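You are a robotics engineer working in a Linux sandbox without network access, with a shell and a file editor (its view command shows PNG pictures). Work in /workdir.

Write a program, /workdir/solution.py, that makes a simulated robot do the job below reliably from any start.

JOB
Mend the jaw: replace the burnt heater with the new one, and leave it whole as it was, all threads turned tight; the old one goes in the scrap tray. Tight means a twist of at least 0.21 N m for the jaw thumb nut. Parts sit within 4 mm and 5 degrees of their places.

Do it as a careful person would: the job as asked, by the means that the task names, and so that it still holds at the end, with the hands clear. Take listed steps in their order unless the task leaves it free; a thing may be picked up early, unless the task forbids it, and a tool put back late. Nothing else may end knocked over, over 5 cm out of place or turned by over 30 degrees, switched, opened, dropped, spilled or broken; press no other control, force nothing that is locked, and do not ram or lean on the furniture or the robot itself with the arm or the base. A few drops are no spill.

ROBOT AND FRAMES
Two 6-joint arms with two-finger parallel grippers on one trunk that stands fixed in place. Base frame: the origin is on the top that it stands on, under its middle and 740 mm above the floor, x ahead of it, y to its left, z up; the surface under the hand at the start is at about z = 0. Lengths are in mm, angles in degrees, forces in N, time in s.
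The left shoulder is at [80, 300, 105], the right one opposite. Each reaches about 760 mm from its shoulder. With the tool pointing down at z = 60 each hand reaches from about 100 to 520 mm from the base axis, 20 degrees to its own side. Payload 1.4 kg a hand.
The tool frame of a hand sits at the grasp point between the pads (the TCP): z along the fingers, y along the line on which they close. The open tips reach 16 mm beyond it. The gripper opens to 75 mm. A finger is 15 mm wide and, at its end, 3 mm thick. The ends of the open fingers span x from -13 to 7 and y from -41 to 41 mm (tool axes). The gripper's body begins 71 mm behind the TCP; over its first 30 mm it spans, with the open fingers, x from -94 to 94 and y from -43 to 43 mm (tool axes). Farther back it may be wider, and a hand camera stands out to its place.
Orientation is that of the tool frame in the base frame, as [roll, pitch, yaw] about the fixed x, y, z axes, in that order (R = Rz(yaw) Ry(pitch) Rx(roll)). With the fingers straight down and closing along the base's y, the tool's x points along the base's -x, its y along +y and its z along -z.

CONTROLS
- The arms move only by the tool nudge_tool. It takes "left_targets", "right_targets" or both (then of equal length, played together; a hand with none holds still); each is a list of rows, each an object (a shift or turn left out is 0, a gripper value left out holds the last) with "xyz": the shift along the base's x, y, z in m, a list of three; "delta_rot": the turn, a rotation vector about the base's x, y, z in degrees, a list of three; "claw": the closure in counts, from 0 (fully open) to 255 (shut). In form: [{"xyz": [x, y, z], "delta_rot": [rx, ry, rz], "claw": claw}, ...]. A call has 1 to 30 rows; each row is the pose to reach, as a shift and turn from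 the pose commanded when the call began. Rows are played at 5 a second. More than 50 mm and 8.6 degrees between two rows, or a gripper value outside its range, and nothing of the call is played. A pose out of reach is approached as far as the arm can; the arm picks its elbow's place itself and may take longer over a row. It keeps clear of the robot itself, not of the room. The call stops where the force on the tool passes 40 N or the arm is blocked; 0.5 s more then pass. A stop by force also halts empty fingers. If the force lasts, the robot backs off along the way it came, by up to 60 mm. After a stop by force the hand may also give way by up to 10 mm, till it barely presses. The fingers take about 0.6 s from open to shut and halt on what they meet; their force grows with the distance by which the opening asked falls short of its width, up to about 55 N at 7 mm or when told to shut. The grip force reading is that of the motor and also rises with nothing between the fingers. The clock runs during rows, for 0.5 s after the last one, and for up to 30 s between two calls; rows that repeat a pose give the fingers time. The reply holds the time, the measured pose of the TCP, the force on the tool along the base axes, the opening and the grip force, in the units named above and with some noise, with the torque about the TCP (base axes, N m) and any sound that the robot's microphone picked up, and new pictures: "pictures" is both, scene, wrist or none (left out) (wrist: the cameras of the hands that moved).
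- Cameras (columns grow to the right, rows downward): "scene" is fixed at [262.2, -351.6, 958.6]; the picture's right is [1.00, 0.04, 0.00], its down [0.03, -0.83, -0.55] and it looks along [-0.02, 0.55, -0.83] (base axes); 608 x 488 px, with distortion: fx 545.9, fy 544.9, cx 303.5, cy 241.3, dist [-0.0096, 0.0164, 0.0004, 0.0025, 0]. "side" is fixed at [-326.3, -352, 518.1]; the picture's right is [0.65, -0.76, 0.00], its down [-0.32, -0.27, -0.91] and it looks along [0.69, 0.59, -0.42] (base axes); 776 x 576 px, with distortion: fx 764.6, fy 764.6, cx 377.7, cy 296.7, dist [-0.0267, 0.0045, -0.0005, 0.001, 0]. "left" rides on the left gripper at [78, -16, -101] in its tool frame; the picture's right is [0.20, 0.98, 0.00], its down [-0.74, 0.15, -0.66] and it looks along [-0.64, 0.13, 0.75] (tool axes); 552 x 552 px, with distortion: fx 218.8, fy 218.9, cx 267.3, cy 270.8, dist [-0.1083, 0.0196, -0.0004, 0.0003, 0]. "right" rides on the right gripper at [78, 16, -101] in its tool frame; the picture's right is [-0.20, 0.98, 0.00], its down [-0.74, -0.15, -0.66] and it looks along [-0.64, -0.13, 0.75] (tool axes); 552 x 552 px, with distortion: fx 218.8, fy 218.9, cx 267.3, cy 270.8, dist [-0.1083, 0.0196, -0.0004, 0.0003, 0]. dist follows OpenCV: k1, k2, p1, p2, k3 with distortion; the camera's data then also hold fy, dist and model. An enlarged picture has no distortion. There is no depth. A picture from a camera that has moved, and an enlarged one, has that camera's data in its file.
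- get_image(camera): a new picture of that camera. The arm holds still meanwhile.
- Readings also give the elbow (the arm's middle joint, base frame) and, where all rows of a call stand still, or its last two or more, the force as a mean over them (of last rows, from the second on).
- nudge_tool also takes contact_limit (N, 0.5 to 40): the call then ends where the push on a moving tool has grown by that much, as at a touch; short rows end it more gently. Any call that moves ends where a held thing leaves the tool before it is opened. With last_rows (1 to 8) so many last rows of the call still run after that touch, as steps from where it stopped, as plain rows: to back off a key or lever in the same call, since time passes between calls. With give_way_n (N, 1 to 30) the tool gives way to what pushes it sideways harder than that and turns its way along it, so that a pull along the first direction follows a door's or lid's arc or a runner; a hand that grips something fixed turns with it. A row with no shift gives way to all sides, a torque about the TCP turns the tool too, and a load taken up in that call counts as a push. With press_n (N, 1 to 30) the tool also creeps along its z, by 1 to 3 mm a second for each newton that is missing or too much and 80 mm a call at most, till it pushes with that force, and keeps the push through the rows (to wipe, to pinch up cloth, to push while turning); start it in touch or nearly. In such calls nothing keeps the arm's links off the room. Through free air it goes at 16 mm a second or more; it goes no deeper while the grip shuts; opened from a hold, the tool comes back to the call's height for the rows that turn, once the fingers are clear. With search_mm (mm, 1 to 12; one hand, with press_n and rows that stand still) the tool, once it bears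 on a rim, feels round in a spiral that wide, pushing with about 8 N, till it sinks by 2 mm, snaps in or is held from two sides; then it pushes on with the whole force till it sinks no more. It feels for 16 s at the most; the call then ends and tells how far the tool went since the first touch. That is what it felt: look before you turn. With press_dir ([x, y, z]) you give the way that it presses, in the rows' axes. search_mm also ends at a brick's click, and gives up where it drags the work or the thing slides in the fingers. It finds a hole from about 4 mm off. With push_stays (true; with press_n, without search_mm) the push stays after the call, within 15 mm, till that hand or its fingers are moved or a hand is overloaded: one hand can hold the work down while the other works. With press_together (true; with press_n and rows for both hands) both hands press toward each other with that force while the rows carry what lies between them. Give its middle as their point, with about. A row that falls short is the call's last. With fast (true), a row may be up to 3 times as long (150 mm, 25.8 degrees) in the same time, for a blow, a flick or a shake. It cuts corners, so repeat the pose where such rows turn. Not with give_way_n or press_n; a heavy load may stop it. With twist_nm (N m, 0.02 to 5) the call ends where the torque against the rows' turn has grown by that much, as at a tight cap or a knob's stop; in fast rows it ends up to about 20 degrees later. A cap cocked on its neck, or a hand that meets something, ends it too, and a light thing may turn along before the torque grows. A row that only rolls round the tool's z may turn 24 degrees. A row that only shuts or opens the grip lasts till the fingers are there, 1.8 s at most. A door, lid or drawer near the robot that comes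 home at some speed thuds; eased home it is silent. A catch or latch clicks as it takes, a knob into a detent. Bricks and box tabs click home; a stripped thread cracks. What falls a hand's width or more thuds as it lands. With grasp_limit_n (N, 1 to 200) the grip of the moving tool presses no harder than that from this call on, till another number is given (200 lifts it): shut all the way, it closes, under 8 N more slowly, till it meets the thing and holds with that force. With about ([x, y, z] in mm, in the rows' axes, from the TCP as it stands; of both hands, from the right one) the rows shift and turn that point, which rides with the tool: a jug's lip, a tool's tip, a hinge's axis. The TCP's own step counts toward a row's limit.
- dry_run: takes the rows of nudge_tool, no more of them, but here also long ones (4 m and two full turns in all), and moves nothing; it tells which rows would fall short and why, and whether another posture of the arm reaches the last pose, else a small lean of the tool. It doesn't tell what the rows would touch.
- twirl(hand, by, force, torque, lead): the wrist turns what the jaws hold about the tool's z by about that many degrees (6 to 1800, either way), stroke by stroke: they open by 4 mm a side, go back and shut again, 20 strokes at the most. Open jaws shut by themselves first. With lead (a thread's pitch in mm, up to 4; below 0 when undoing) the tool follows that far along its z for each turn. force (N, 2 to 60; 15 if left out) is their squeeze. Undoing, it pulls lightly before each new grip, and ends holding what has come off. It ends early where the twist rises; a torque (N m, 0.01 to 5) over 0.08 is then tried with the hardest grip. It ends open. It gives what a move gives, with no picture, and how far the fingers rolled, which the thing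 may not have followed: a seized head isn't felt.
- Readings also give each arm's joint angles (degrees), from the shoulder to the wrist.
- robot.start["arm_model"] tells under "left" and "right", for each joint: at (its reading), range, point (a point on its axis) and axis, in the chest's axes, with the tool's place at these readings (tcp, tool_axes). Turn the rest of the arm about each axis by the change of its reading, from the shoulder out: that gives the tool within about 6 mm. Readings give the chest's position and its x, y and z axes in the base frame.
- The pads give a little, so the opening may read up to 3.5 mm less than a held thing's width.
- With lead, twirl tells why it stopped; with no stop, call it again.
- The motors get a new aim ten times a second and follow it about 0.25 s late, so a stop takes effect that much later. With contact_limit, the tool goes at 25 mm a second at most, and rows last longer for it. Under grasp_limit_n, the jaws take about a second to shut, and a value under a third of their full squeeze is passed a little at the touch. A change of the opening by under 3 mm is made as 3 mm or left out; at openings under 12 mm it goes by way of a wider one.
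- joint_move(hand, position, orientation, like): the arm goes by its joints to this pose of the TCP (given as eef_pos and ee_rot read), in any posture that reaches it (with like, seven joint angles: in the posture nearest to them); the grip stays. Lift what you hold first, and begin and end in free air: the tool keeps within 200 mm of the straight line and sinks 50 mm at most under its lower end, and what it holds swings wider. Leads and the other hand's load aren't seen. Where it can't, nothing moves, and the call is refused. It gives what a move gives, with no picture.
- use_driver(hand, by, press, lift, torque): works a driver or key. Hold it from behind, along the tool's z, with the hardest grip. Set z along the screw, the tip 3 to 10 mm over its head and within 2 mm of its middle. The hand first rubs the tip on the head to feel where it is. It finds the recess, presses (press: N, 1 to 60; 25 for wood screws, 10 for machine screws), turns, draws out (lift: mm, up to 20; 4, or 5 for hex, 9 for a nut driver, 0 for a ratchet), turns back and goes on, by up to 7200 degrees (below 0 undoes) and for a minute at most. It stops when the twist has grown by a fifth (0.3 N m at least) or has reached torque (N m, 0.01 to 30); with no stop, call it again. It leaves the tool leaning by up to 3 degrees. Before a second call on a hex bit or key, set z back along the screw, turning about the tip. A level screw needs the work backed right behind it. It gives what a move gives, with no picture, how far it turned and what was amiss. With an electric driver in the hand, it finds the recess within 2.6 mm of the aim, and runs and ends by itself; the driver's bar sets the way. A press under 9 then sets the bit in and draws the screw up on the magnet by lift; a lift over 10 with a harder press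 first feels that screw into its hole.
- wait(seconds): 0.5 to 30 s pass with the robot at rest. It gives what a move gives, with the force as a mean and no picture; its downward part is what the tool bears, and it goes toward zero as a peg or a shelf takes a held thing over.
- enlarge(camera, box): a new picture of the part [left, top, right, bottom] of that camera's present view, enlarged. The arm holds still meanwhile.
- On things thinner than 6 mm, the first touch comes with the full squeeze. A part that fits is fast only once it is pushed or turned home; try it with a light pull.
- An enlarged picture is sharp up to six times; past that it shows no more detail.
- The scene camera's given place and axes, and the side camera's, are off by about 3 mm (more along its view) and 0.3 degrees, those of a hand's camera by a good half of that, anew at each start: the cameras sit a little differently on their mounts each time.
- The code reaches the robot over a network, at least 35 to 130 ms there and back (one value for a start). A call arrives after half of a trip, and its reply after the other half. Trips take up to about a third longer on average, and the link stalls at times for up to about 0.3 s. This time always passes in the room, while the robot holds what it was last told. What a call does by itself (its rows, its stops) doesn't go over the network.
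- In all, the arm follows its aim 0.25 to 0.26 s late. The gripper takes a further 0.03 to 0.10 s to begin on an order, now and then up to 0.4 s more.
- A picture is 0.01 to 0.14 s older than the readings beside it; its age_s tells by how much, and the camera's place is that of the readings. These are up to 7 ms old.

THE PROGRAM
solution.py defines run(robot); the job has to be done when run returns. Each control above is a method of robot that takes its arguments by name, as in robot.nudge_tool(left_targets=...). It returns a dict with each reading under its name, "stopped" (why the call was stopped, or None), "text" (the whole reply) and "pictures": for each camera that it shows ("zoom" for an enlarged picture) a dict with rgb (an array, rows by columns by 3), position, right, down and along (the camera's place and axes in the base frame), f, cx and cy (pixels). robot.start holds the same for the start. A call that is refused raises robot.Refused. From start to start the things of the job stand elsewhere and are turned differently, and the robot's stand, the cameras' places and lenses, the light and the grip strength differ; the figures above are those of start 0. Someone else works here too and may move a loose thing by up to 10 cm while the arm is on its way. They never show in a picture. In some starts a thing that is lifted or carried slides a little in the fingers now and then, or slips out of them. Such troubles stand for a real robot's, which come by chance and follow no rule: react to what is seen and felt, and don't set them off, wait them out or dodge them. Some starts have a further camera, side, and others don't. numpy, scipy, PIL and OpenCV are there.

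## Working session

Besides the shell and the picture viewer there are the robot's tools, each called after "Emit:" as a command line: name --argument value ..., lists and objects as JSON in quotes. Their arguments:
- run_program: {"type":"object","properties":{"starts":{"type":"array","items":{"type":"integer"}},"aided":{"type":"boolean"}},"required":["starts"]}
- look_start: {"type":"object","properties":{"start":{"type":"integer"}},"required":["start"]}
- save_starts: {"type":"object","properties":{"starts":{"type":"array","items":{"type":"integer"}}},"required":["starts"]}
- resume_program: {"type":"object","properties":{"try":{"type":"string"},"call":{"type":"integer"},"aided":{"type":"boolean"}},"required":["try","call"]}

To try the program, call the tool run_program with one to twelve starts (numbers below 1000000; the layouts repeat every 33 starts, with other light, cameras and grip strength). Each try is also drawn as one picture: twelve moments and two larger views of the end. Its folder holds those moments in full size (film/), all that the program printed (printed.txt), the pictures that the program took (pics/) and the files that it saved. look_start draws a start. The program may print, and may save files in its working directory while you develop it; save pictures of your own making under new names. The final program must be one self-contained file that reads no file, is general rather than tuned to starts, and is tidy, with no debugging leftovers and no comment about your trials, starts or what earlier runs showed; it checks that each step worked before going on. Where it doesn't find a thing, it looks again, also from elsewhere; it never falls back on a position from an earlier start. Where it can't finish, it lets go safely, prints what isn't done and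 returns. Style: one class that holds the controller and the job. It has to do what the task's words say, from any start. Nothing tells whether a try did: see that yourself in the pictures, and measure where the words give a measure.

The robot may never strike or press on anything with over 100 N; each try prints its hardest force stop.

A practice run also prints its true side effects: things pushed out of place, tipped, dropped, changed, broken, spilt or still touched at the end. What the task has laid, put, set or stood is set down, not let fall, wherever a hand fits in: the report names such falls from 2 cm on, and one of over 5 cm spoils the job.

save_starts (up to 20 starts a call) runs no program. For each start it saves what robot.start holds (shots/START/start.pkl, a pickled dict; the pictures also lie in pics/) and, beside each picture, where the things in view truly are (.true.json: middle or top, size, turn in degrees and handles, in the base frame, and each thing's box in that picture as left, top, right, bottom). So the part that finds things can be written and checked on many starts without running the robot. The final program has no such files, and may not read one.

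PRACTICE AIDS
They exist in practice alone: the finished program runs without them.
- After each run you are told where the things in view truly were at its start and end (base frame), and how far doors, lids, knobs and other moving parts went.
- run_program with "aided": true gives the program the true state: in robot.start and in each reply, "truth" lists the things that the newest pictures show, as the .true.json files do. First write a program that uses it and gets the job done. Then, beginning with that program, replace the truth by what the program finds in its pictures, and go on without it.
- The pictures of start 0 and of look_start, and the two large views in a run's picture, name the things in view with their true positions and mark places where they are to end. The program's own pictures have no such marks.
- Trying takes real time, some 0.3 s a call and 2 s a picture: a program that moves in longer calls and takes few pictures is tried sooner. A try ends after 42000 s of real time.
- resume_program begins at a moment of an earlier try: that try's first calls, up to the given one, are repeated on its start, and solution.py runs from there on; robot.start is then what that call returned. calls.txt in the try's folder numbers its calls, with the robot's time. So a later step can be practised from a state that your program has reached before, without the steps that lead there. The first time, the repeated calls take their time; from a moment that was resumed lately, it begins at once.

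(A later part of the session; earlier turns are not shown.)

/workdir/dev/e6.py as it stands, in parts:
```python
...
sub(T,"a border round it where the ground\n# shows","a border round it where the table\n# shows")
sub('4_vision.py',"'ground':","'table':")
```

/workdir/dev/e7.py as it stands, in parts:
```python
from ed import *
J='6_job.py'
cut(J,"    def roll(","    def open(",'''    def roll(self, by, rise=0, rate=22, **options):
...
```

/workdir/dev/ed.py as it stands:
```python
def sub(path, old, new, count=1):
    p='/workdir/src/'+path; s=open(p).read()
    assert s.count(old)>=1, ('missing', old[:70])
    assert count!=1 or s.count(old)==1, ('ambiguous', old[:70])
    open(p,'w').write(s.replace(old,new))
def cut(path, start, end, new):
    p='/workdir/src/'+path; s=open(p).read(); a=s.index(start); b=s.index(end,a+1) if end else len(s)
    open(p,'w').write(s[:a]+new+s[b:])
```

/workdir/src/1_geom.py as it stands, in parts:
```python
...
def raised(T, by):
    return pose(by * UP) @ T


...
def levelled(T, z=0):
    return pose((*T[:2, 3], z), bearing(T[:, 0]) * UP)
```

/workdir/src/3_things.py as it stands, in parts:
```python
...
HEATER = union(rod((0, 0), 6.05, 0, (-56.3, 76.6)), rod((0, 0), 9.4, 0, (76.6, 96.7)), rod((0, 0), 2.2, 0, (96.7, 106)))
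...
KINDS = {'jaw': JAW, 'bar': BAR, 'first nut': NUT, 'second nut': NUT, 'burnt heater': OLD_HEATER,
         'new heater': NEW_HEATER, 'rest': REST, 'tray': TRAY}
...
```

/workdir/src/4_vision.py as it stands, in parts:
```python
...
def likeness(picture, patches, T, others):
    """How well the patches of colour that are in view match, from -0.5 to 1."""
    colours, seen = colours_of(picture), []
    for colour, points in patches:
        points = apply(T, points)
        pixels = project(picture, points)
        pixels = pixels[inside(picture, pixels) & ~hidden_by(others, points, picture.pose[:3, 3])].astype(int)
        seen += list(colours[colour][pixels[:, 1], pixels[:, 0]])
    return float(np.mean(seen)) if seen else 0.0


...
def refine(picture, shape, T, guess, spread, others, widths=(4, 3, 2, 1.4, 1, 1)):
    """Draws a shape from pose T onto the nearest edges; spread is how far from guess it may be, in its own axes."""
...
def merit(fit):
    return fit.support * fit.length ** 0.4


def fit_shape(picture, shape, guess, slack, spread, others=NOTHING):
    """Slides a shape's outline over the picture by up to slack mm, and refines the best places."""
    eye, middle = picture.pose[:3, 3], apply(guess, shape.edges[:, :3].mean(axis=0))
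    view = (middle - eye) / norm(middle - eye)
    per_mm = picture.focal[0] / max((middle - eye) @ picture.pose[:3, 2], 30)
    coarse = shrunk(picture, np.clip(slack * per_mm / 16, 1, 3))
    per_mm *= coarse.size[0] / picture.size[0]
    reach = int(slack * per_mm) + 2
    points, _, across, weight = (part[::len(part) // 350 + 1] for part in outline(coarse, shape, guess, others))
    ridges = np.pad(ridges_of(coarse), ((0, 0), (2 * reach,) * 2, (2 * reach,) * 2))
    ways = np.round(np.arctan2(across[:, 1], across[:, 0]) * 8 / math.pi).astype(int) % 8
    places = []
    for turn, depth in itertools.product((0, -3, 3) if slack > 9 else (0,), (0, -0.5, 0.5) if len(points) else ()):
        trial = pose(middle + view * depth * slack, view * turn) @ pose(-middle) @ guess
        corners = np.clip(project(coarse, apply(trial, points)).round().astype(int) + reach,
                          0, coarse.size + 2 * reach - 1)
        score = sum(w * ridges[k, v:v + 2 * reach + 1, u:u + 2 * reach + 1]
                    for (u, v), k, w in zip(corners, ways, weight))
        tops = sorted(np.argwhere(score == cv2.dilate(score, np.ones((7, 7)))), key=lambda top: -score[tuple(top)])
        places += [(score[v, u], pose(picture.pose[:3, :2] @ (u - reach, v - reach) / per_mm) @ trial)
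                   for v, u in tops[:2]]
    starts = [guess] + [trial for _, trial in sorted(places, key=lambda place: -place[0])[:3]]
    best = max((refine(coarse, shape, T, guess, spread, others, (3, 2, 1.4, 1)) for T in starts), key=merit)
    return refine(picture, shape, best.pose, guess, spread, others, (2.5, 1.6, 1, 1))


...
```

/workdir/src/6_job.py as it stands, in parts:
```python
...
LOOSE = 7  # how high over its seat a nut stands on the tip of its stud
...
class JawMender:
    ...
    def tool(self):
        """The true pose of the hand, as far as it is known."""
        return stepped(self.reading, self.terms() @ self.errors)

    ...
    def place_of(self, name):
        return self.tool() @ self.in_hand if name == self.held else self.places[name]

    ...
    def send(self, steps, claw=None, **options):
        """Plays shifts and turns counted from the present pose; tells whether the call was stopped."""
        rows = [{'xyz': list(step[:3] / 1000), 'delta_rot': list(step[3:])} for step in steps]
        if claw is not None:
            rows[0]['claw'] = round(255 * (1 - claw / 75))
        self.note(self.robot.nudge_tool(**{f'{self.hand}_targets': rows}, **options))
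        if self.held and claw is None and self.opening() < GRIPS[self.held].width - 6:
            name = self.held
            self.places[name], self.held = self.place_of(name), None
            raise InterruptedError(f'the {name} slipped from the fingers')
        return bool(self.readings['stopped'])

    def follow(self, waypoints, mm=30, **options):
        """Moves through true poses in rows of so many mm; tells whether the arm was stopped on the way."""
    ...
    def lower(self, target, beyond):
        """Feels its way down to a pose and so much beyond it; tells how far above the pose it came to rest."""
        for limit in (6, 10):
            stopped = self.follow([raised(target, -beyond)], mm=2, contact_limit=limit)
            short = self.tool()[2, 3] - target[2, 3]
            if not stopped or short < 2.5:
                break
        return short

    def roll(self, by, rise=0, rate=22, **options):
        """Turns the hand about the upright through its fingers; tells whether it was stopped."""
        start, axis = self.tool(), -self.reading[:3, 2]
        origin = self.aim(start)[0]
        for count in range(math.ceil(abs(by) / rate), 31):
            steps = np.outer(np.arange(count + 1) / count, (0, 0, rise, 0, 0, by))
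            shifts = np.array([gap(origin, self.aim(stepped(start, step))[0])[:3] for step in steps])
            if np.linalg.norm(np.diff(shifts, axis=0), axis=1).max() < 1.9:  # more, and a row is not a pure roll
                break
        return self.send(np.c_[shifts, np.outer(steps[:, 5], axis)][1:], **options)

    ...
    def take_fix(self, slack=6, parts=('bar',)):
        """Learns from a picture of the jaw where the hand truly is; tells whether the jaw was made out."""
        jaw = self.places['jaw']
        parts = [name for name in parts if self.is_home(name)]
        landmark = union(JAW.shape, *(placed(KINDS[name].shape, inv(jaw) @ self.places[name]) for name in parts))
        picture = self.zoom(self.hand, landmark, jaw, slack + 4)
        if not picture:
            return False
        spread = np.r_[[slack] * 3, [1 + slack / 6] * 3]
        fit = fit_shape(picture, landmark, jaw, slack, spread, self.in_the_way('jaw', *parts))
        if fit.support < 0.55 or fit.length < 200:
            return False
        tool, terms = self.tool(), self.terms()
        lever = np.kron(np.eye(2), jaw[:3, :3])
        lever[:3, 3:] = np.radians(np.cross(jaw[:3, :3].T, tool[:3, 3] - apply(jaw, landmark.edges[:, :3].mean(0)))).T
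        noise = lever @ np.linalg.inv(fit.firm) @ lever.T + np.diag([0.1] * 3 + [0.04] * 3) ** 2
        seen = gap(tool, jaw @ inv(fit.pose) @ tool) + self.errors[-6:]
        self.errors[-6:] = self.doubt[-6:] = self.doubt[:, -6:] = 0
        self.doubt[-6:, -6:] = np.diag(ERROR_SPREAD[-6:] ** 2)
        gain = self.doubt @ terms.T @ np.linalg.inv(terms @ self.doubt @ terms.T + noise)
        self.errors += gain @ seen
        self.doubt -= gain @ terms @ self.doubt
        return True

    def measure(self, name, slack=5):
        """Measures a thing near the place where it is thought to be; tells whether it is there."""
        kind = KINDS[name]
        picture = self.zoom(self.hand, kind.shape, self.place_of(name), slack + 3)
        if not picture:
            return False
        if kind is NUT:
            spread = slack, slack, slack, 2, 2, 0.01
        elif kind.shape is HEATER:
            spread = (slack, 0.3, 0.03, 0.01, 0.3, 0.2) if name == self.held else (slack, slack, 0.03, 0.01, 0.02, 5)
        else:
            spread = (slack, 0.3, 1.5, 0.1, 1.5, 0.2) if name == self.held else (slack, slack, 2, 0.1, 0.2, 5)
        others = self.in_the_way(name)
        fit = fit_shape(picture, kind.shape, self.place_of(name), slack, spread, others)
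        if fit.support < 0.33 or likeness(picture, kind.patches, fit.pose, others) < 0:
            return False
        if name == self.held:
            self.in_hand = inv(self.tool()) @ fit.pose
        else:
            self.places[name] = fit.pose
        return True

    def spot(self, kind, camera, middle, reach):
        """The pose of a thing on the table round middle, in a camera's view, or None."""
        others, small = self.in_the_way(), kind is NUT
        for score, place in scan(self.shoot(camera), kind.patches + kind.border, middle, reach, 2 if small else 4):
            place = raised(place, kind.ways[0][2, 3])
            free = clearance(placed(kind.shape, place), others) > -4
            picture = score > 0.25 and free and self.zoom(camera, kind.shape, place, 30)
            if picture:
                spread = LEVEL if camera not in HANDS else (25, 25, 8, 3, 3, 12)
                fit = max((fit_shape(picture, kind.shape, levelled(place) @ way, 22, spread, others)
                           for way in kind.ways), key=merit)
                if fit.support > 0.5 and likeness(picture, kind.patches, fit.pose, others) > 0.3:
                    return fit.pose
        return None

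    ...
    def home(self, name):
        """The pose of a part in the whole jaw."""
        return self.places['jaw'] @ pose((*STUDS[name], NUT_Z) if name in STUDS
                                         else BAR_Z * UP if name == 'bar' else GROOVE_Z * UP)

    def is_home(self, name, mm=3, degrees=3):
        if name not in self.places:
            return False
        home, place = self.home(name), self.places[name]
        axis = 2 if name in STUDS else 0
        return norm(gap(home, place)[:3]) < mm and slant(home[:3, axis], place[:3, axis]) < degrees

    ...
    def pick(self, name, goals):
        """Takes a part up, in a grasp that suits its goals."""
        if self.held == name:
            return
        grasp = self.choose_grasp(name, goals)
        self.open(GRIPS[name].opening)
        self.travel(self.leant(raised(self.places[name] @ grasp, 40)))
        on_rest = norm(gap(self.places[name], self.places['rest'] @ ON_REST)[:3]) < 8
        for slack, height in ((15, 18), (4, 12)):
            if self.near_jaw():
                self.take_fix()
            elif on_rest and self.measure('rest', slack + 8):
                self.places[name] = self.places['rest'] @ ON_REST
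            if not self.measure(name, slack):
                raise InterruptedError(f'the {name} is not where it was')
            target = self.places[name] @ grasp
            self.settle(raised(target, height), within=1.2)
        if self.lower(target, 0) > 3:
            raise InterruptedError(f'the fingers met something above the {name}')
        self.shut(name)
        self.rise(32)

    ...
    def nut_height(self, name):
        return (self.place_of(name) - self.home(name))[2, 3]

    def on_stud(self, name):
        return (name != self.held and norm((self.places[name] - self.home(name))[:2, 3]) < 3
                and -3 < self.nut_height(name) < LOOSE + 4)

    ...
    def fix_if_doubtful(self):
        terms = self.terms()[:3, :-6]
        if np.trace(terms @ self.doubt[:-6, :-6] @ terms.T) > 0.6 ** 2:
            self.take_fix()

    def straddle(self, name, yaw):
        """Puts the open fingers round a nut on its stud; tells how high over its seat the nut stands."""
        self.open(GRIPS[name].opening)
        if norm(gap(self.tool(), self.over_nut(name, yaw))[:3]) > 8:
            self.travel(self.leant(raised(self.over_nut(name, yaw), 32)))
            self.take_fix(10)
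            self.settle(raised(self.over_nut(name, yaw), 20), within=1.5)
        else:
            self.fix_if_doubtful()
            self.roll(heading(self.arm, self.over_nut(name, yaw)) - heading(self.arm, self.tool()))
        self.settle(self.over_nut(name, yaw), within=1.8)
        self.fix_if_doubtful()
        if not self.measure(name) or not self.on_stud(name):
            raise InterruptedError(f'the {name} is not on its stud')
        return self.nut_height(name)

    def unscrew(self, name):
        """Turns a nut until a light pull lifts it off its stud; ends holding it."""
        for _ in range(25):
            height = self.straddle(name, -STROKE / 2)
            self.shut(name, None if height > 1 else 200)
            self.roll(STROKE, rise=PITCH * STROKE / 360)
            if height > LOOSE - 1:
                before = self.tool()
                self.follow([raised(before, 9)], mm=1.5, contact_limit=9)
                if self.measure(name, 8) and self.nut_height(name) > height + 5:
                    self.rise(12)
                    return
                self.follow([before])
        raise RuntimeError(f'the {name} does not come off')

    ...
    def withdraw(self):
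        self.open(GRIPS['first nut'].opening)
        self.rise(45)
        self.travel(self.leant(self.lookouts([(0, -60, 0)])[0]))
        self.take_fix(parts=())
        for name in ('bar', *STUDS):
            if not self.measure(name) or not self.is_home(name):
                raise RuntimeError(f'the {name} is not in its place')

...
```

```bash
cd /workdir && cp -r src old/src_022 && cat > dev/e1.py <<'E'
from ed import *
sub('4_vision.py','''    best = max((refine(coarse, shape, T, guess, spread, others, (3, 2, 1.4, 1)) for T in starts), key=merit)
    return refine(picture, shape, best.pose, guess, spread, others, (2.5, 1.6, 1, 1))
''','''    fits = [refine(coarse, shape, T, guess, spread, others, (3, 2, 1.4, 1)) for T in starts]
    return max((refine(picture, shape, fit.pose, guess, spread, others, (2.5, 1.6, 1, 1))
                for fit in fits if merit(fit) >= 0.85 * max(map(merit, fits))), key=merit)
''')
sub('4_vision.py','''    """How well the patches of colour that are in view match, from -0.5 to 1."""''','''    """The share of the patches in view that have their colour, or are too dark to tell."""''')
sub('4_vision.py','''    return float(np.mean(seen)) if seen else 0.0''','''    return float(np.mean(np.array(seen) >= 0)) if seen else 1.0''')
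sub('6_job.py','''        if fit.support < 0.33 or likeness(picture, kind.patches, fit.pose, others) < 0:''','''        if fit.support < (0.33 if kind.shape is HEATER else 0.45) or likeness(picture, kind.patches, fit.pose, others) < 0.6:''')
sub('6_job.py','''likeness(picture, kind.patches, fit.pose, others) > 0.3:''','''likeness(picture, kind.patches, fit.pose, others) > 0.55:''')
sub('6_job.py','''fit.support < 0.55 or fit.length < 200''','''fit.support < 0.5 or fit.length < 200''')
cut('6_job.py','''        for limit in (6, 10):''','''    def roll(''','''        limit = 6
        for _ in range(3):
            stopped = self.follow([raised(target, -beyond)], mm=2, contact_limit=limit)
            short = self.tool()[2, 3] - target[2, 3]
            if short < (2.5 if stopped else 1.5) or (stopped and limit > 6):
                break
            limit = 10 if stopped else limit
        return short

''')
sub('6_job.py','''        self.fix_if_doubtful()
        if not self.measure(name) or not self.on_stud(name):
            raise InterruptedError(f'the {name} is not on its stud')
        return''','''        self.take_fix()
        if not self.measure(name) or not self.on_stud(name):
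            raise InterruptedError(f'the {name} is not on its stud')
        self.places[name] = raised(self.home(name), self.nut_height(name))
        return''')
sub('6_job.py','if height > LOOSE - 1:','if height > LOOSE - 2:')
sub('6_job.py','''            if not self.measure(name) or not self.is_home(name):
                raise''','''            if not self.measure(name) or not self.is_home(name, mm=4, degrees=6):
                raise''')
sub('6_job.py','''            self.places[name], self.held = self.place_of(name), None
            raise InterruptedError(f'the {name} slipped''','''            self.places[name], self.held = levelled(self.place_of(name), KINDS[name].ways[0][2, 3]), None
            raise InterruptedError(f'the {name} slipped''')
E
cd dev && python3 e1.py && cd .. && ./mk all
```

```text
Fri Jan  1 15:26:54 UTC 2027
```

Emit:
run_program --starts '[4,9,14,12,15,17,18,19,20,21,22,23]'

```text
start 4: the program ran to its end; ended at 789 s after 669 calls; force stops 0; side effects: none; picture: runs/023_start4/film.png
truly, at the start (base frame, mm): new heater middle [485.0, -288.0, 26.0], turned 45.0 degrees; clamp bar middle [322.0, -103.0, 65.0], turned -45.0 degrees; jaw thumb nut middle [276.0, -85.0, 79.0], turned -45.0 degrees; jaw thumb nut middle [368.0, -120.0, 79.0], turned -45.0 degrees; burnt heater middle [340.0, -121.0, 50.0], turned 56.0 degrees; scrap tray top [124.0, 81.0, 4.0], turned -43.0 degrees; leaflet middle [532.0, -7.0, 133.0], turned -41.0 degrees; scrap tray middle [124.0, 81.0, 18.0], turned -43.0 degrees
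truly, at the end (base frame, mm): new heater middle [339.0, -120.0, 50.0], turned 45.0 degrees; clamp bar middle [322.0, -103.0, 65.0], turned -45.0 degrees; jaw thumb nut middle [276.0, -85.0, 79.0], turned 82.0 degrees; jaw thumb nut middle [368.0, -120.0, 79.0], turned 96.0 degrees; burnt heater middle [120.0, 77.0, 12.0], turned 50.0 degrees; scrap tray top [125.0, 82.0, 4.0], turned -43.0 degrees; leaflet middle [532.0, -7.0, 133.0], turned -41.0 degrees; scrap tray middle [125.0, 82.0, 18.0], turned -43.0 degrees
the burnt heater did not go down
first nut: twist 0.04 N m
first nut: twist 0.05 N m
first nut: twist 0.40 N m
second nut: twist 0.40 N m
all done
calls 669 pics 169 clock 789.0 real 775

start 9: the program ran to its end; ended at 651 s after 554 calls; force stops 0; side effects: jaw nut on the floor; picture: runs/023_start9/film.png
truly, at the start (base frame, mm): new heater middle [556.0, -359.0, 26.0], turned 45.0 degrees; clamp bar middle [392.0, -173.0, 65.0], turned -45.0 degrees; jaw thumb nut middle [346.0, -156.0, 79.0], turned -45.0 degrees; jaw thumb nut middle [438.0, -191.0, 79.0], turned -45.0 degrees; burnt heater middle [411.0, -192.0, 50.0], turned 56.0 degrees; scrap tray top [194.0, 11.0, 4.0], turned -43.0 degrees; leaflet middle [580.0, -120.0, 133.0], turned -44.0 degrees; scrap tray middle [194.0, 11.0, 18.0], turned -43.0 degrees
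truly, at the end (base frame, mm): new heater middle [411.0, -191.0, 50.0], turned 45.0 degrees; clamp bar middle [393.0, -173.0, 65.0], turned -45.0 degrees; jaw thumb nut middle [-1293.0, -532.0, -725.0], turned -72.0 degrees; jaw thumb nut middle [438.0, -191.0, 79.0], turned 153.0 degrees; burnt heater middle [195.0, 11.0, 12.0], turned -137.0 degrees; scrap tray top [194.0, 11.0, 4.0], turned -43.0 degrees; leaflet middle [580.0, -120.0, 133.0], turned -44.0 degrees; scrap tray middle [194.0, 11.0, 18.0], turned -43.0 degrees
the second nut slipped from the fingers
first nut: twist 0.04 N m
first nut: twist 0.50 N m
the second nut is not where it was
ut = getattr(JawMender, name)(s, *a, **k)
  File "solution.py", line 929, in pick
    grasp = self.choose_grasp(name, goals)
  File "solution.py", line 1256, in method
    out = getattr(JawMender, name)(s, *a, **k)
  File "solution.py", line 907, in choose_grasp
    raise RuntimeError(f'the {name} lies where the hand cannot take it')
RuntimeError: the second nut lies where the hand cannot take it

calls 554 pics 138 clock 651.0 real 639

start 14: the program ran to its end; ended at 776 s after 663 calls; force stops 0; side effects: none; picture: runs/023_start14/film.png
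truly, at the start (base frame, mm): new heater middle [520.0, -323.0, 26.0], turned 45.0 degrees; clamp bar middle [357.0, -138.0, 65.0], turned -45.0 degrees; jaw thumb nut middle [311.0, -120.0, 79.0], turned -45.0 degrees; jaw thumb nut middle [403.0, -156.0, 79.0], turned -45.0 degrees; burnt heater middle [375.0, -156.0, 50.0], turned 56.0 degrees; scrap tray top [159.0, 46.0, 4.0], turned -43.0 degrees; leaflet middle [438.0, 43.0, 133.0], turned -48.0 degrees; scrap tray middle [159.0, 46.0, 18.0], turned -43.0 degrees
truly, at the end (base frame, mm): new heater middle [375.0, -155.0, 50.0], turned 45.0 degrees; clamp bar middle [357.0, -137.0, 65.0], turned -45.0 degrees; jaw thumb nut middle [311.0, -120.0, 79.0], turned 79.0 degrees; jaw thumb nut middle [403.0, -156.0, 79.0], turned 80.0 degrees; burnt heater middle [161.0, 48.0, 12.0], turned -136.0 degrees; scrap tray top [159.0, 46.0, 4.0], turned -43.0 degrees; leaflet middle [438.0, 43.0, 133.0], turned -48.0 degrees; scrap tray middle [159.0, 46.0, 18.0], turned -43.0 degrees
first nut: twist 0.01 N m
first nut: twist 0.46 N m
second nut: twist 0.04 N m
second nut: twist 0.08 N m
second nut: twist 0.36 N m
all done
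calls 663 pics 157 clock 776.2 real 759

start 12: the program ran to its end; ended at 846 s after 665 calls; force stops 0; side effects: none; picture: runs/023_start12/film.png
truly, at the start (base frame, mm): new heater middle [556.0, -429.0, 26.0], turned 45.0 degrees; clamp bar middle [392.0, -244.0, 65.0], turned -45.0 degrees; jaw thumb nut middle [346.0, -226.0, 79.0], turned -45.0 degrees; jaw thumb nut middle [438.0, -262.0, 79.0], turned -45.0 degrees; burnt heater middle [411.0, -262.0, 50.0], turned 56.0 degrees; scrap tray top [194.0, -60.0, 4.0], turned -43.0 degrees; leaflet middle [618.0, -116.0, 133.0], turned -41.0 degrees; scrap tray middle [194.0, -60.0, 18.0], turned -43.0 degrees
truly, at the end (base frame, mm): new heater middle [410.0, -262.0, 50.0], turned 45.0 degrees; clamp bar middle [392.0, -244.0, 65.0], turned -45.0 degrees; jaw thumb nut middle [346.0, -226.0, 79.0], turned 76.0 degrees; jaw thumb nut middle [438.0, -262.0, 79.0], turned 84.0 degrees; burnt heater middle [195.0, -60.0, 12.0], turned -108.0 degrees; scrap tray top [192.0, -62.0, 4.0], turned -42.0 degrees; scrap tray middle [192.0, -62.0, 18.0], turned -42.0 degrees; leaflet middle [618.0, -116.0, 133.0], turned -41.0 degrees
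first nut: twist 0.05 N m
first nut: twist 0.01 N m
first nut: twist 0.47 N m
second nut: twist 0.05 N m
second nut: twist 0.05 N m
second nut: twist 0.44 N m
all done
calls 665 pics 162 clock 845.5 real 828

start 15: the program ran to its end; ended at 830 s after 653 calls; force stops 0; side effects: none; picture: runs/023_start15/film.png
truly, at the start (base frame, mm): new heater middle [520.0, -323.0, 26.0], turned 45.0 degrees; clamp bar middle [357.0, -138.0, 65.0], turned -45.0 degrees; jaw thumb nut middle [311.0, -120.0, 79.0], turned -45.0 degrees; jaw thumb nut middle [403.0, -156.0, 79.0], turned -45.0 degrees; burnt heater middle [375.0, -156.0, 50.0], turned 56.0 degrees; scrap tray top [159.0, 46.0, 4.0], turned -43.0 degrees; leaflet middle [572.0, -13.0, 133.0], turned -27.0 degrees; scrap tray middle [159.0, 46.0, 18.0], turned -43.0 degrees
truly, at the end (base frame, mm): new heater middle [375.0, -156.0, 50.0], turned 45.0 degrees; clamp bar middle [357.0, -138.0, 65.0], turned -45.0 degrees; jaw thumb nut middle [311.0, -120.0, 79.0], turned 80.0 degrees; jaw thumb nut middle [403.0, -156.0, 79.0], turned 88.0 degrees; burnt heater middle [162.0, 48.0, 12.0], turned -136.0 degrees; scrap tray top [159.0, 46.0, 4.0], turned -43.0 degrees; leaflet middle [572.0, -13.0, 133.0], turned -27.0 degrees; scrap tray middle [159.0, 46.0, 18.0], turned -43.0 degrees
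the bar did not go down
first nut: twist 0.03 N m
first nut: twist 0.04 N m
first nut: twist 0.45 N m
second nut: twist 0.02 N m
second nut: twist 0.42 N m
all done
calls 653 pics 161 clock 829.5 real 772

start 17: the program ran to its end; ended at 829 s after 670 calls; force stops 0; side effects: none; picture: runs/023_start17/film.png
truly, at the start (base frame, mm): new heater middle [556.0, -359.0, 26.0], turned 45.0 degrees; clamp bar middle [392.0, -173.0, 65.0], turned -45.0 degrees; jaw thumb nut middle [346.0, -156.0, 79.0], turned -45.0 degrees; jaw thumb nut middle [438.0, -191.0, 79.0], turned -45.0 degrees; burnt heater middle [411.0, -192.0, 50.0], turned 56.0 degrees; scrap tray top [194.0, 11.0, 4.0], turned -43.0 degrees; leaflet middle [607.0, 9.0, 133.0], turned -52.0 degrees; scrap tray middle [194.0, 11.0, 18.0], turned -43.0 degrees
truly, at the end (base frame, mm): new heater middle [410.0, -191.0, 50.0], turned 45.0 degrees; clamp bar middle [392.0, -173.0, 65.0], turned -45.0 degrees; jaw thumb nut middle [346.0, -156.0, 79.0], turned 81.0 degrees; jaw thumb nut middle [438.0, -191.0, 79.0], turned 86.0 degrees; burnt heater middle [197.0, 14.0, 12.0], turned -137.0 degrees; scrap tray top [194.0, 11.0, 4.0], turned -43.0 degrees; scrap tray middle [194.0, 11.0, 18.0], turned -43.0 degrees; leaflet middle [607.0, 9.0, 133.0], turned -52.0 degrees
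first nut: twist 0.03 N m
first nut: twist 0.47 N m
second nut: twist 0.06 N m
second nut: twist 0.49 N m
all done
calls 670 pics 168 clock 828.9 real 805

start 18: the program ran to its end; ended at 812 s after 668 calls; force stops 0; side effects: none; picture: runs/023_start18/film.png
truly, at the start (base frame, mm): new heater middle [485.0, -288.0, 26.0], turned 45.0 degrees; clamp bar middle [322.0, -103.0, 65.0], turned -45.0 degrees; jaw thumb nut middle [276.0, -85.0, 79.0], turned -45.0 degrees; jaw thumb nut middle [368.0, -120.0, 79.0], turned -45.0 degrees; burnt heater middle [340.0, -121.0, 50.0], turned 56.0 degrees; scrap tray top [124.0, 81.0, 4.0], turned -43.0 degrees; leaflet middle [558.0, 1.0, 133.0], turned -41.0 degrees; scrap tray middle [124.0, 81.0, 18.0], turned -43.0 degrees
truly, at the end (base frame, mm): new heater middle [339.0, -120.0, 50.0], turned 45.0 degrees; clamp bar middle [322.0, -102.0, 65.0], turned -45.0 degrees; jaw thumb nut middle [276.0, -85.0, 79.0], turned 76.0 degrees; jaw thumb nut middle [368.0, -120.0, 79.0], turned 91.0 degrees; burnt heater middle [128.0, 86.0, 12.0], turned -135.0 degrees; scrap tray top [124.0, 81.0, 4.0], turned -43.0 degrees; scrap tray middle [124.0, 81.0, 18.0], turned -43.0 degrees; leaflet middle [558.0, 1.0, 133.0], turned -41.0 degrees
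first nut: twist 0.04 N m
first nut: twist 0.46 N m
second nut: twist 0.06 N m
second nut: twist 0.46 N m
all done
calls 668 pics 166 clock 811.6 real 784

start 19: the program ran to its end; ended at 830 s after 661 calls; force stops 0; side effects: none; picture: runs/023_start19/film.png
truly, at the start (base frame, mm): new heater middle [520.0, -323.0, 26.0], turned 45.0 degrees; clamp bar middle [357.0, -138.0, 65.0], turned -45.0 degrees; jaw thumb nut middle [311.0, -120.0, 79.0], turned -45.0 degrees; jaw thumb nut middle [403.0, -156.0, 79.0], turned -45.0 degrees; burnt heater middle [375.0, -156.0, 50.0], turned 56.0 degrees; scrap tray top [159.0, 46.0, 4.0], turned -43.0 degrees; scrap tray middle [159.0, 46.0, 18.0], turned -43.0 degrees; leaflet middle [521.0, 45.0, 133.0], turned -65.0 degrees
truly, at the end (base frame, mm): new heater middle [375.0, -155.0, 50.0], turned 45.0 degrees; clamp bar middle [358.0, -138.0, 65.0], turned -45.0 degrees; jaw thumb nut middle [311.0, -120.0, 79.0], turned 75.0 degrees; jaw thumb nut middle [403.0, -156.0, 79.0], turned 84.0 degrees; burnt heater middle [156.0, 40.0, 12.0], turned 49.0 degrees; scrap tray top [159.0, 46.0, 4.0], turned -43.0 degrees; leaflet middle [521.0, 45.0, 133.0], turned -65.0 degrees; scrap tray middle [159.0, 46.0, 18.0], turned -43.0 degrees
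the bar is not where it was
first nut: twist 0.03 N m
first nut: twist 0.46 N m
second nut: twist 0.43 N m
all done
calls 661 pics 163 clock 829.6 real 776

start 20: the program ran to its end; ended at 823 s after 660 calls; force stops 0; side effects: none; picture: runs/023_start20/film.png
truly, at the start (base frame, mm): new heater middle [520.0, -323.0, 26.0], turned 45.0 degrees; clamp bar middle [357.0, -138.0, 65.0], turned -45.0 degrees; jaw thumb nut middle [311.0, -120.0, 79.0], turned -45.0 degrees; jaw thumb nut middle [403.0, -156.0, 79.0], turned -45.0 degrees; burnt heater middle [375.0, -156.0, 50.0], turned 56.0 degrees; scrap tray top [159.0, 46.0, 4.0], turned -43.0 degrees; leaflet middle [589.0, -25.0, 133.0], turned -44.0 degrees; scrap tray middle [159.0, 46.0, 18.0], turned -43.0 degrees
truly, at the end (base frame, mm): new heater middle [375.0, -155.0, 50.0], turned 45.0 degrees; clamp bar middle [358.0, -138.0, 65.0], turned -45.0 degrees; jaw thumb nut middle [311.0, -120.0, 79.0], turned 87.0 degrees; jaw thumb nut middle [403.0, -156.0, 79.0], turned 79.0 degrees; burnt heater middle [159.0, 51.0, 12.0], turned -137.0 degrees; scrap tray top [159.0, 46.0, 4.0], turned -43.0 degrees; scrap tray middle [159.0, 46.0, 18.0], turned -43.0 degrees; leaflet middle [589.0, -25.0, 133.0], turned -44.0 degrees
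the bar slipped from the fingers
first nut: twist 0.06 N m
first nut: twist 0.05 N m
first nut: twist 0.05 N m
first nut: twist 0.45 N m
second nut: twist 0.01 N m
second nut: twist 0.04 N m
second nut: twist 0.41 N m
all done
calls 660 pics 160 clock 823.1 real 808

start 21: the program ran to its end; ended at 867 s after 679 calls; force stops 0; side effects: none; picture: runs/023_start21/film.png
truly, at the start (base frame, mm): new heater middle [520.0, -323.0, 26.0], turned 45.0 degrees; clamp bar middle [357.0, -138.0, 65.0], turned -45.0 degrees; jaw thumb nut middle [311.0, -120.0, 79.0], turned -45.0 degrees; jaw thumb nut middle [403.0, -156.0, 79.0], turned -45.0 degrees; burnt heater middle [375.0, -156.0, 50.0], turned 56.0 degrees; scrap tray top [159.0, 46.0, 4.0], turned -43.0 degrees; leaflet middle [570.0, -44.0, 133.0], turned -55.0 degrees; scrap tray middle [159.0, 46.0, 18.0], turned -43.0 degrees
truly, at the end (base frame, mm): new heater middle [375.0, -156.0, 50.0], turned 45.0 degrees; clamp bar middle [357.0, -138.0, 65.0], turned 135.0 degrees; jaw thumb nut middle [311.0, -120.0, 79.0], turned 81.0 degrees; jaw thumb nut middle [403.0, -156.0, 79.0], turned 88.0 degrees; burnt heater middle [163.0, 48.0, 12.0], turned -137.0 degrees; scrap tray top [159.0, 46.0, 4.0], turned -43.0 degrees; leaflet middle [570.0, -44.0, 133.0], turned -55.0 degrees; scrap tray middle [159.0, 46.0, 18.0], turned -43.0 degrees
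the bar is not where it was
first nut: twist 0.03 N m
first nut: twist 0.01 N m
first nut: twist 0.41 N m
second nut: twist 0.04 N m
second nut: twist 0.47 N m
all done
calls 679 pics 167 clock 866.7 real 809

start 22: the program ran to its end; ended at 533 s after 473 calls; force stops 2, the hardest at 40 N; side effects: none; picture: runs/023_start22/film.png
truly, at the start (base frame, mm): new heater middle [172.0, 45.0, 26.0], turned -45.0 degrees; clamp bar middle [357.0, 209.0, 65.0], turned -135.0 degrees; jaw thumb nut middle [375.0, 255.0, 79.0], turned -135.0 degrees; jaw thumb nut middle [339.0, 163.0, 79.0], turned -135.0 degrees; burnt heater middle [339.0, 190.0, 50.0], turned -34.0 degrees; scrap tray top [541.0, 407.0, 4.0], turned -133.0 degrees; scrap tray middle [541.0, 407.0, 18.0], turned -133.0 degrees; leaflet middle [570.0, 82.0, 133.0], turned -124.0 degrees
truly, at the end (base frame, mm): new heater middle [339.0, 191.0, 50.0], turned -45.0 degrees; clamp bar middle [307.0, 270.0, 44.0], turned 126.0 degrees; jaw thumb nut middle [371.0, 406.0, 15.0], turned -76.0 degrees; jaw thumb nut middle [156.0, 165.0, 15.0], turned -124.0 degrees; burnt heater middle [548.0, 398.0, 12.0], turned 138.0 degrees; scrap tray top [541.0, 407.0, 4.0], turned -133.0 degrees; scrap tray middle [541.0, 407.0, 18.0], turned -133.0 degrees; leaflet middle [608.0, 51.0, 133.0], turned -130.0 degrees
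the bar slipped from the fingers
the bar slipped from the fingers
the arm was stopped on its way
the arm was stopped on its way
d
    out = getattr(JawMender, name)(s, *a, **k)
  File "solution.py", line 929, in pick
    grasp = self.choose_grasp(name, goals)
  File "solution.py", line 1256, in method
    out = getattr(JawMender, name)(s, *a, **k)
  File "solution.py", line 907, in choose_grasp
    raise RuntimeError(f'the {name} lies where the hand cannot take it')
RuntimeError: the bar lies where the hand cannot take it

calls 473 pics 144 clock 531.9 real 513

start 23: the program ran to its end; ended at 747 s after 613 calls; force stops 0; side effects: none; picture: runs/023_start23/film.png
truly, at the start (base frame, mm): new heater middle [520.0, -323.0, 26.0], turned 45.0 degrees; clamp bar middle [357.0, -138.0, 65.0], turned -45.0 degrees; jaw thumb nut middle [311.0, -120.0, 79.0], turned -45.0 degrees; jaw thumb nut middle [403.0, -156.0, 79.0], turned -45.0 degrees; burnt heater middle [375.0, -156.0, 50.0], turned 56.0 degrees; scrap tray top [159.0, 46.0, 4.0], turned -43.0 degrees; leaflet middle [496.0, 6.0, 133.0], turned -48.0 degrees; scrap tray middle [159.0, 46.0, 18.0], turned -43.0 degrees
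truly, at the end (base frame, mm): new heater middle [375.0, -156.0, 50.0], turned 45.0 degrees; clamp bar middle [357.0, -138.0, 65.0], turned -45.0 degrees; jaw thumb nut middle [137.0, -110.0, 12.0], turned 44.0 degrees; jaw thumb nut middle [403.0, -156.0, 79.0], turned 133.0 degrees; burnt heater middle [161.0, 44.0, 12.0], turned -144.0 degrees; scrap tray top [159.0, 46.0, 4.0], turned -43.0 degrees; leaflet middle [496.0, 6.0, 133.0], turned -48.0 degrees; scrap tray middle [159.0, 46.0, 18.0], turned -43.0 degrees
the second nut slipped from the fingers
first nut: twist 0.01 N m
first nut: twist 0.42 N m
the second nut is not where it was
the second nut is not where it was
the second nut is not where it was
ut = getattr(JawMender, name)(s, *a, **k)
  File "solution.py", line 929, in pick
    grasp = self.choose_grasp(name, goals)
  File "solution.py", line 1256, in method
    out = getattr(JawMender, name)(s, *a, **k)
  File "solution.py", line 907, in choose_grasp
    raise RuntimeError(f'the {name} lies where the hand cannot take it')
RuntimeError: the second nut lies where the hand cannot take it

calls 613 pics 164 clock 747.1 real 725
```

```bash
cd /workdir && for s in 9 23 20; do echo "#### $s"; grep -n -B9 -A8 "PRINT.*slipped" runs/023_start${s}/trace.txt | cut -c1-250; done
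```

```text
#### 9
233-    10 rows [  2.46  -0.2   -2.94   4.27  -9.11 209.76]   -> #254 t298.1 J[-44.15 -20.13  99.6 ] z[-0.74 -0.49] yaw -183.4 F[0.6, 0.1, 3.4] Tz -0.04 w27.0 g57.6
234-    6 rows [-0.04 -0.02  9.    0.   -0.   -0.  ]  {'contact_limit': 9} -> #255 t299.9 J[-43.94 -18.33 107.31] z[-0.64 -0.01] yaw -183.0 F[0.1, 0.7, -0.7] Tz -0.03 w27.0 g58.2
235-  measure second nut True [fit 68 sup 0.60 len 168 d [ 0.53 -0.15  0.26  0.07 -0.45 -0.01]] like 1.00 J [-43.24 -17.95  79.66   1.11  -0.54 176.98] in hand [ 0.99 -0.3  27.74]
236-    2 rows [-0.04 -0.03 12.   -0.   -0.    0.  ]   -> #258 t302.1 J[-43.79 -18.41 119.52] z[-0.64 -0.11] yaw -183.0 F[-0.5, -0.7, -2.2] Tz -0.03 w27.0 g58.3
237- > pick second nut
238- > choose_goal
239- > set_down 8 3 8
240- > travel
241-    18 rows [-153.65   -4.72  -70.07   -3.3     3.15  -83.44]   -> #259 t304.6 J[-98.31 -74.56 120.63] z[-0.57 -0.32] yaw -224.8 F[1.8, 0.7, 0.8] Tz 0.0 w0.0 g44.4 stopped in row 9 (right hand): the held thing left the tool; the commanded pose is
242:PRINT the second nut slipped from the fingers
243-    1 rows [0. 0. 0. 0. 0. 0.] claw 42  -> #260 t305.6 J[-98.45 -74.71 120.42] z[-0.71 -0.47] yaw -224.8 F[0.0, 0.4, -0.7] Tz 0.01 w42.1 g0.1
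244-    5 rows [-0.11 -0.09 25.01  0.01  0.   -0.01]   -> #261 t307.2 J[-98.09 -73.93 145.42] z[-0.64 -0.26] yaw -224.8 F[-1.5, -0.3, -1.4] Tz 0.02 w42.1 g0.0 heard: thud, thud, thud, thud
245- > seek second nut
246-  measure second nut False [fit 69 sup 0.04 len 165 d [ 9.39 -0.49  0.82 -0.02  0.07 -0.  ]] J [-97.68 -75.21   0.     0.     0.   135.23] 
247- > find second nut 260
248- > travel
249-    12 rows [-15.77 -16.    14.76  -1.82   1.23 -55.39]   -> #264 t311.4 J[-97.97 -95.5  158.65] z[-0.11 -0.19] yaw 80.1 F[0.7, 0.6, 1.3] Tz 0.02 w42.1 g0.0
250- > spot right 260
#### 23
239-    10 rows [ -1.94  -5.79   2.17   7.65   6.23 209.77]   -> #261 t309.4 J[-44.33 -19.67  99.41] z[-0.51 -0.4 ] yaw -174.8 F[1.3, 0.3, 2.2] Tz -0.03 w26.9 g53.2
240-    6 rows [ 0.04  0.03  9.   -0.    0.    0.  ]  {'contact_limit': 9} -> #262 t311.2 J[-44.66 -19.44 108.06] z[-0.6  -0.31] yaw -174.4 F[-0.8, -0.9, -1.1] Tz -0.03 w26.9 g52.8
241-  measure second nut True [fit 72 sup 0.62 len 164 d [-0.19  0.29  0.3   0.65  0.25 -0.01]] like 1.00 J [ -45.99  -19.45   80.07   -2.13    0.04 -174.41] in hand [-1.03 -0.1  28.  ]
242-    2 rows [ 0.04  0.06 12.   -0.    0.    0.  ]   -> #265 t313.5 J[-44.22 -19.65 119.24] z[-0.59 -0.41] yaw -174.5 F[-0.2, 0.0, -1.6] Tz -0.03 w26.9 g53.3
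243- > pick second nut
244- > choose_goal
245- > set_down 8 3 8
246- > travel
247-    18 rows [-152.08   -1.47  -69.08   -3.22   -3.98  -79.72]   -> #266 t317.9 J[-151.91 -131.28   50.43] z[-0.66 -0.62] yaw -254.1 F[0.2, -0.9, 1.0] Tz 0.0 w0.0 g36.3 stopped in row 18 (right hand): the held thing left the tool; the commanded po
248:PRINT the second nut slipped from the fingers
249-    1 rows [0. 0. 0. 0. 0. 0.] claw 42  -> #267 t318.9 J[-151.98 -131.5    50.61] z[-0.64 -0.71] yaw -254.1 F[0.3, 0.2, -0.5] Tz 0.0 w42.1 g0.1
250-    5 rows [ 0.05  0.09 24.98 -0.    0.   -0.  ]   -> #268 t320.5 J[-151.87 -130.94   74.16] z[-0.63 -0.7 ] yaw -254.1 F[0.8, -0.6, -1.3] Tz 0.01 w42.1 g0.0
251- > seek second nut
252-  measure second nut False [fit 73 sup 0.16 len 179 d [ -4.69  10.56 -10.02  -0.24   1.4   -0.  ]] J [-152.42 -130.56    0.      0.      0.    105.86] 
253- > find second nut 260
254- > travel
255-    5 rows [-13.38 -13.07  84.78   0.09  -0.98   2.15]   -> #271 t323.4 J[-151.52 -149.42  160.49] z[-0.21  0.17] yaw -251.9 F[0.6, 0.7, 0.6] Tz 0.03 w42.1 g0.0
256- > spot right 260
#### 20
372-    1 rows [-0.18 -0.28 -6.93 -0.14 -0.01 -0.09]   -> #364 t439.6 J[  -0.09 -129.63   42.16] z[-0.39 -0.04] yaw 0.2 F[-0.9, 0.1, 1.3] Tz -0.02 w34.6 g0.1
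373- > lower 0
374-    7 rows [ -0.18   0.2  -12.28  -0.07  -0.06  -0.09]  {'contact_limit': 6} -> #365 t441.6 J[   0.68 -129.27   29.51] z[-0.38  0.07] yaw 0.2 F[-0.2, -0.3, -0.1] Tz -0.06 w34.6 g0.1
375- < short -0.42
376-    1 rows [0. 0. 0. 0. 0. 0.] claw 0 {'grasp_limit_n': 50} -> #366 t442.6 J[  -0.7  -129.05   28.83] z[-0.2   0.18] yaw 0.3 F[1.6, 0.3, 1.0] Tz -0.03 w13.8 g52.9
377-    6 rows [ 0.22  0.04 32.12  0.01 -0.04 -0.  ]   -> #367 t444.4 J[   0.29 -128.39   59.55] z[0.07 0.36] yaw 0.3 F[0.2, -0.1, -2.8] Tz 0.0 w13.8 g53.2
378- > set_down 27 1.2 4
379- > travel
380-    9 rows [90.63 90.73 58.42 -0.59  0.29 -0.33]   -> #368 t445.5 J[  -0.88 -116.87  120.45] z[0.12 0.37] yaw 0.4 F[-0.6, -0.7, -0.3] Tz 0.01 w0.0 g40.4 stopped in row 3 (right hand): the held thing left the tool; the commanded pose is now the me
381:PRINT the bar slipped from the fingers
382-    1 rows [0. 0. 0. 0. 0. 0.] claw 34  -> #369 t446.5 J[  -0.87 -116.72  120.64] z[0.13 0.37] yaw 0.4 F[-0.6, -0.2, 0.1] Tz 0.02 w33.9 g0.1
383-    5 rows [ 0.    0.   24.99 -0.    0.   -0.  ]   -> #370 t448.1 J[  -0.95 -116.24  144.87] z[0.12 0.48] yaw 0.4 F[-0.8, -0.4, -1.3] Tz -0.02 w33.9 g0.1
384- > seek bar
385-  measure bar True [fit 95 sup 0.73 len 384 d [-10.5  -10.07  -0.69   0.14   0.18  -5.32]] like 1.00 J [  -0.81 -131.21   -0.69   -0.03    0.23   -4.88] 
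386- > pick bar
387- > choose_grasp bar
388- < grasp [   0.    -0.    31.5 -180.     0.     0. ] lean 0.0
389-    1 rows [0. 0. 0. 0. 0. 0.] claw 34  -> #373 t450.2 J[  -0.88 -116.17  144.97] z[0.12 0.48] yaw 0.4 F[-0.3, -0.6, -0.3] Tz 0.0 w33.9 g0.0
```

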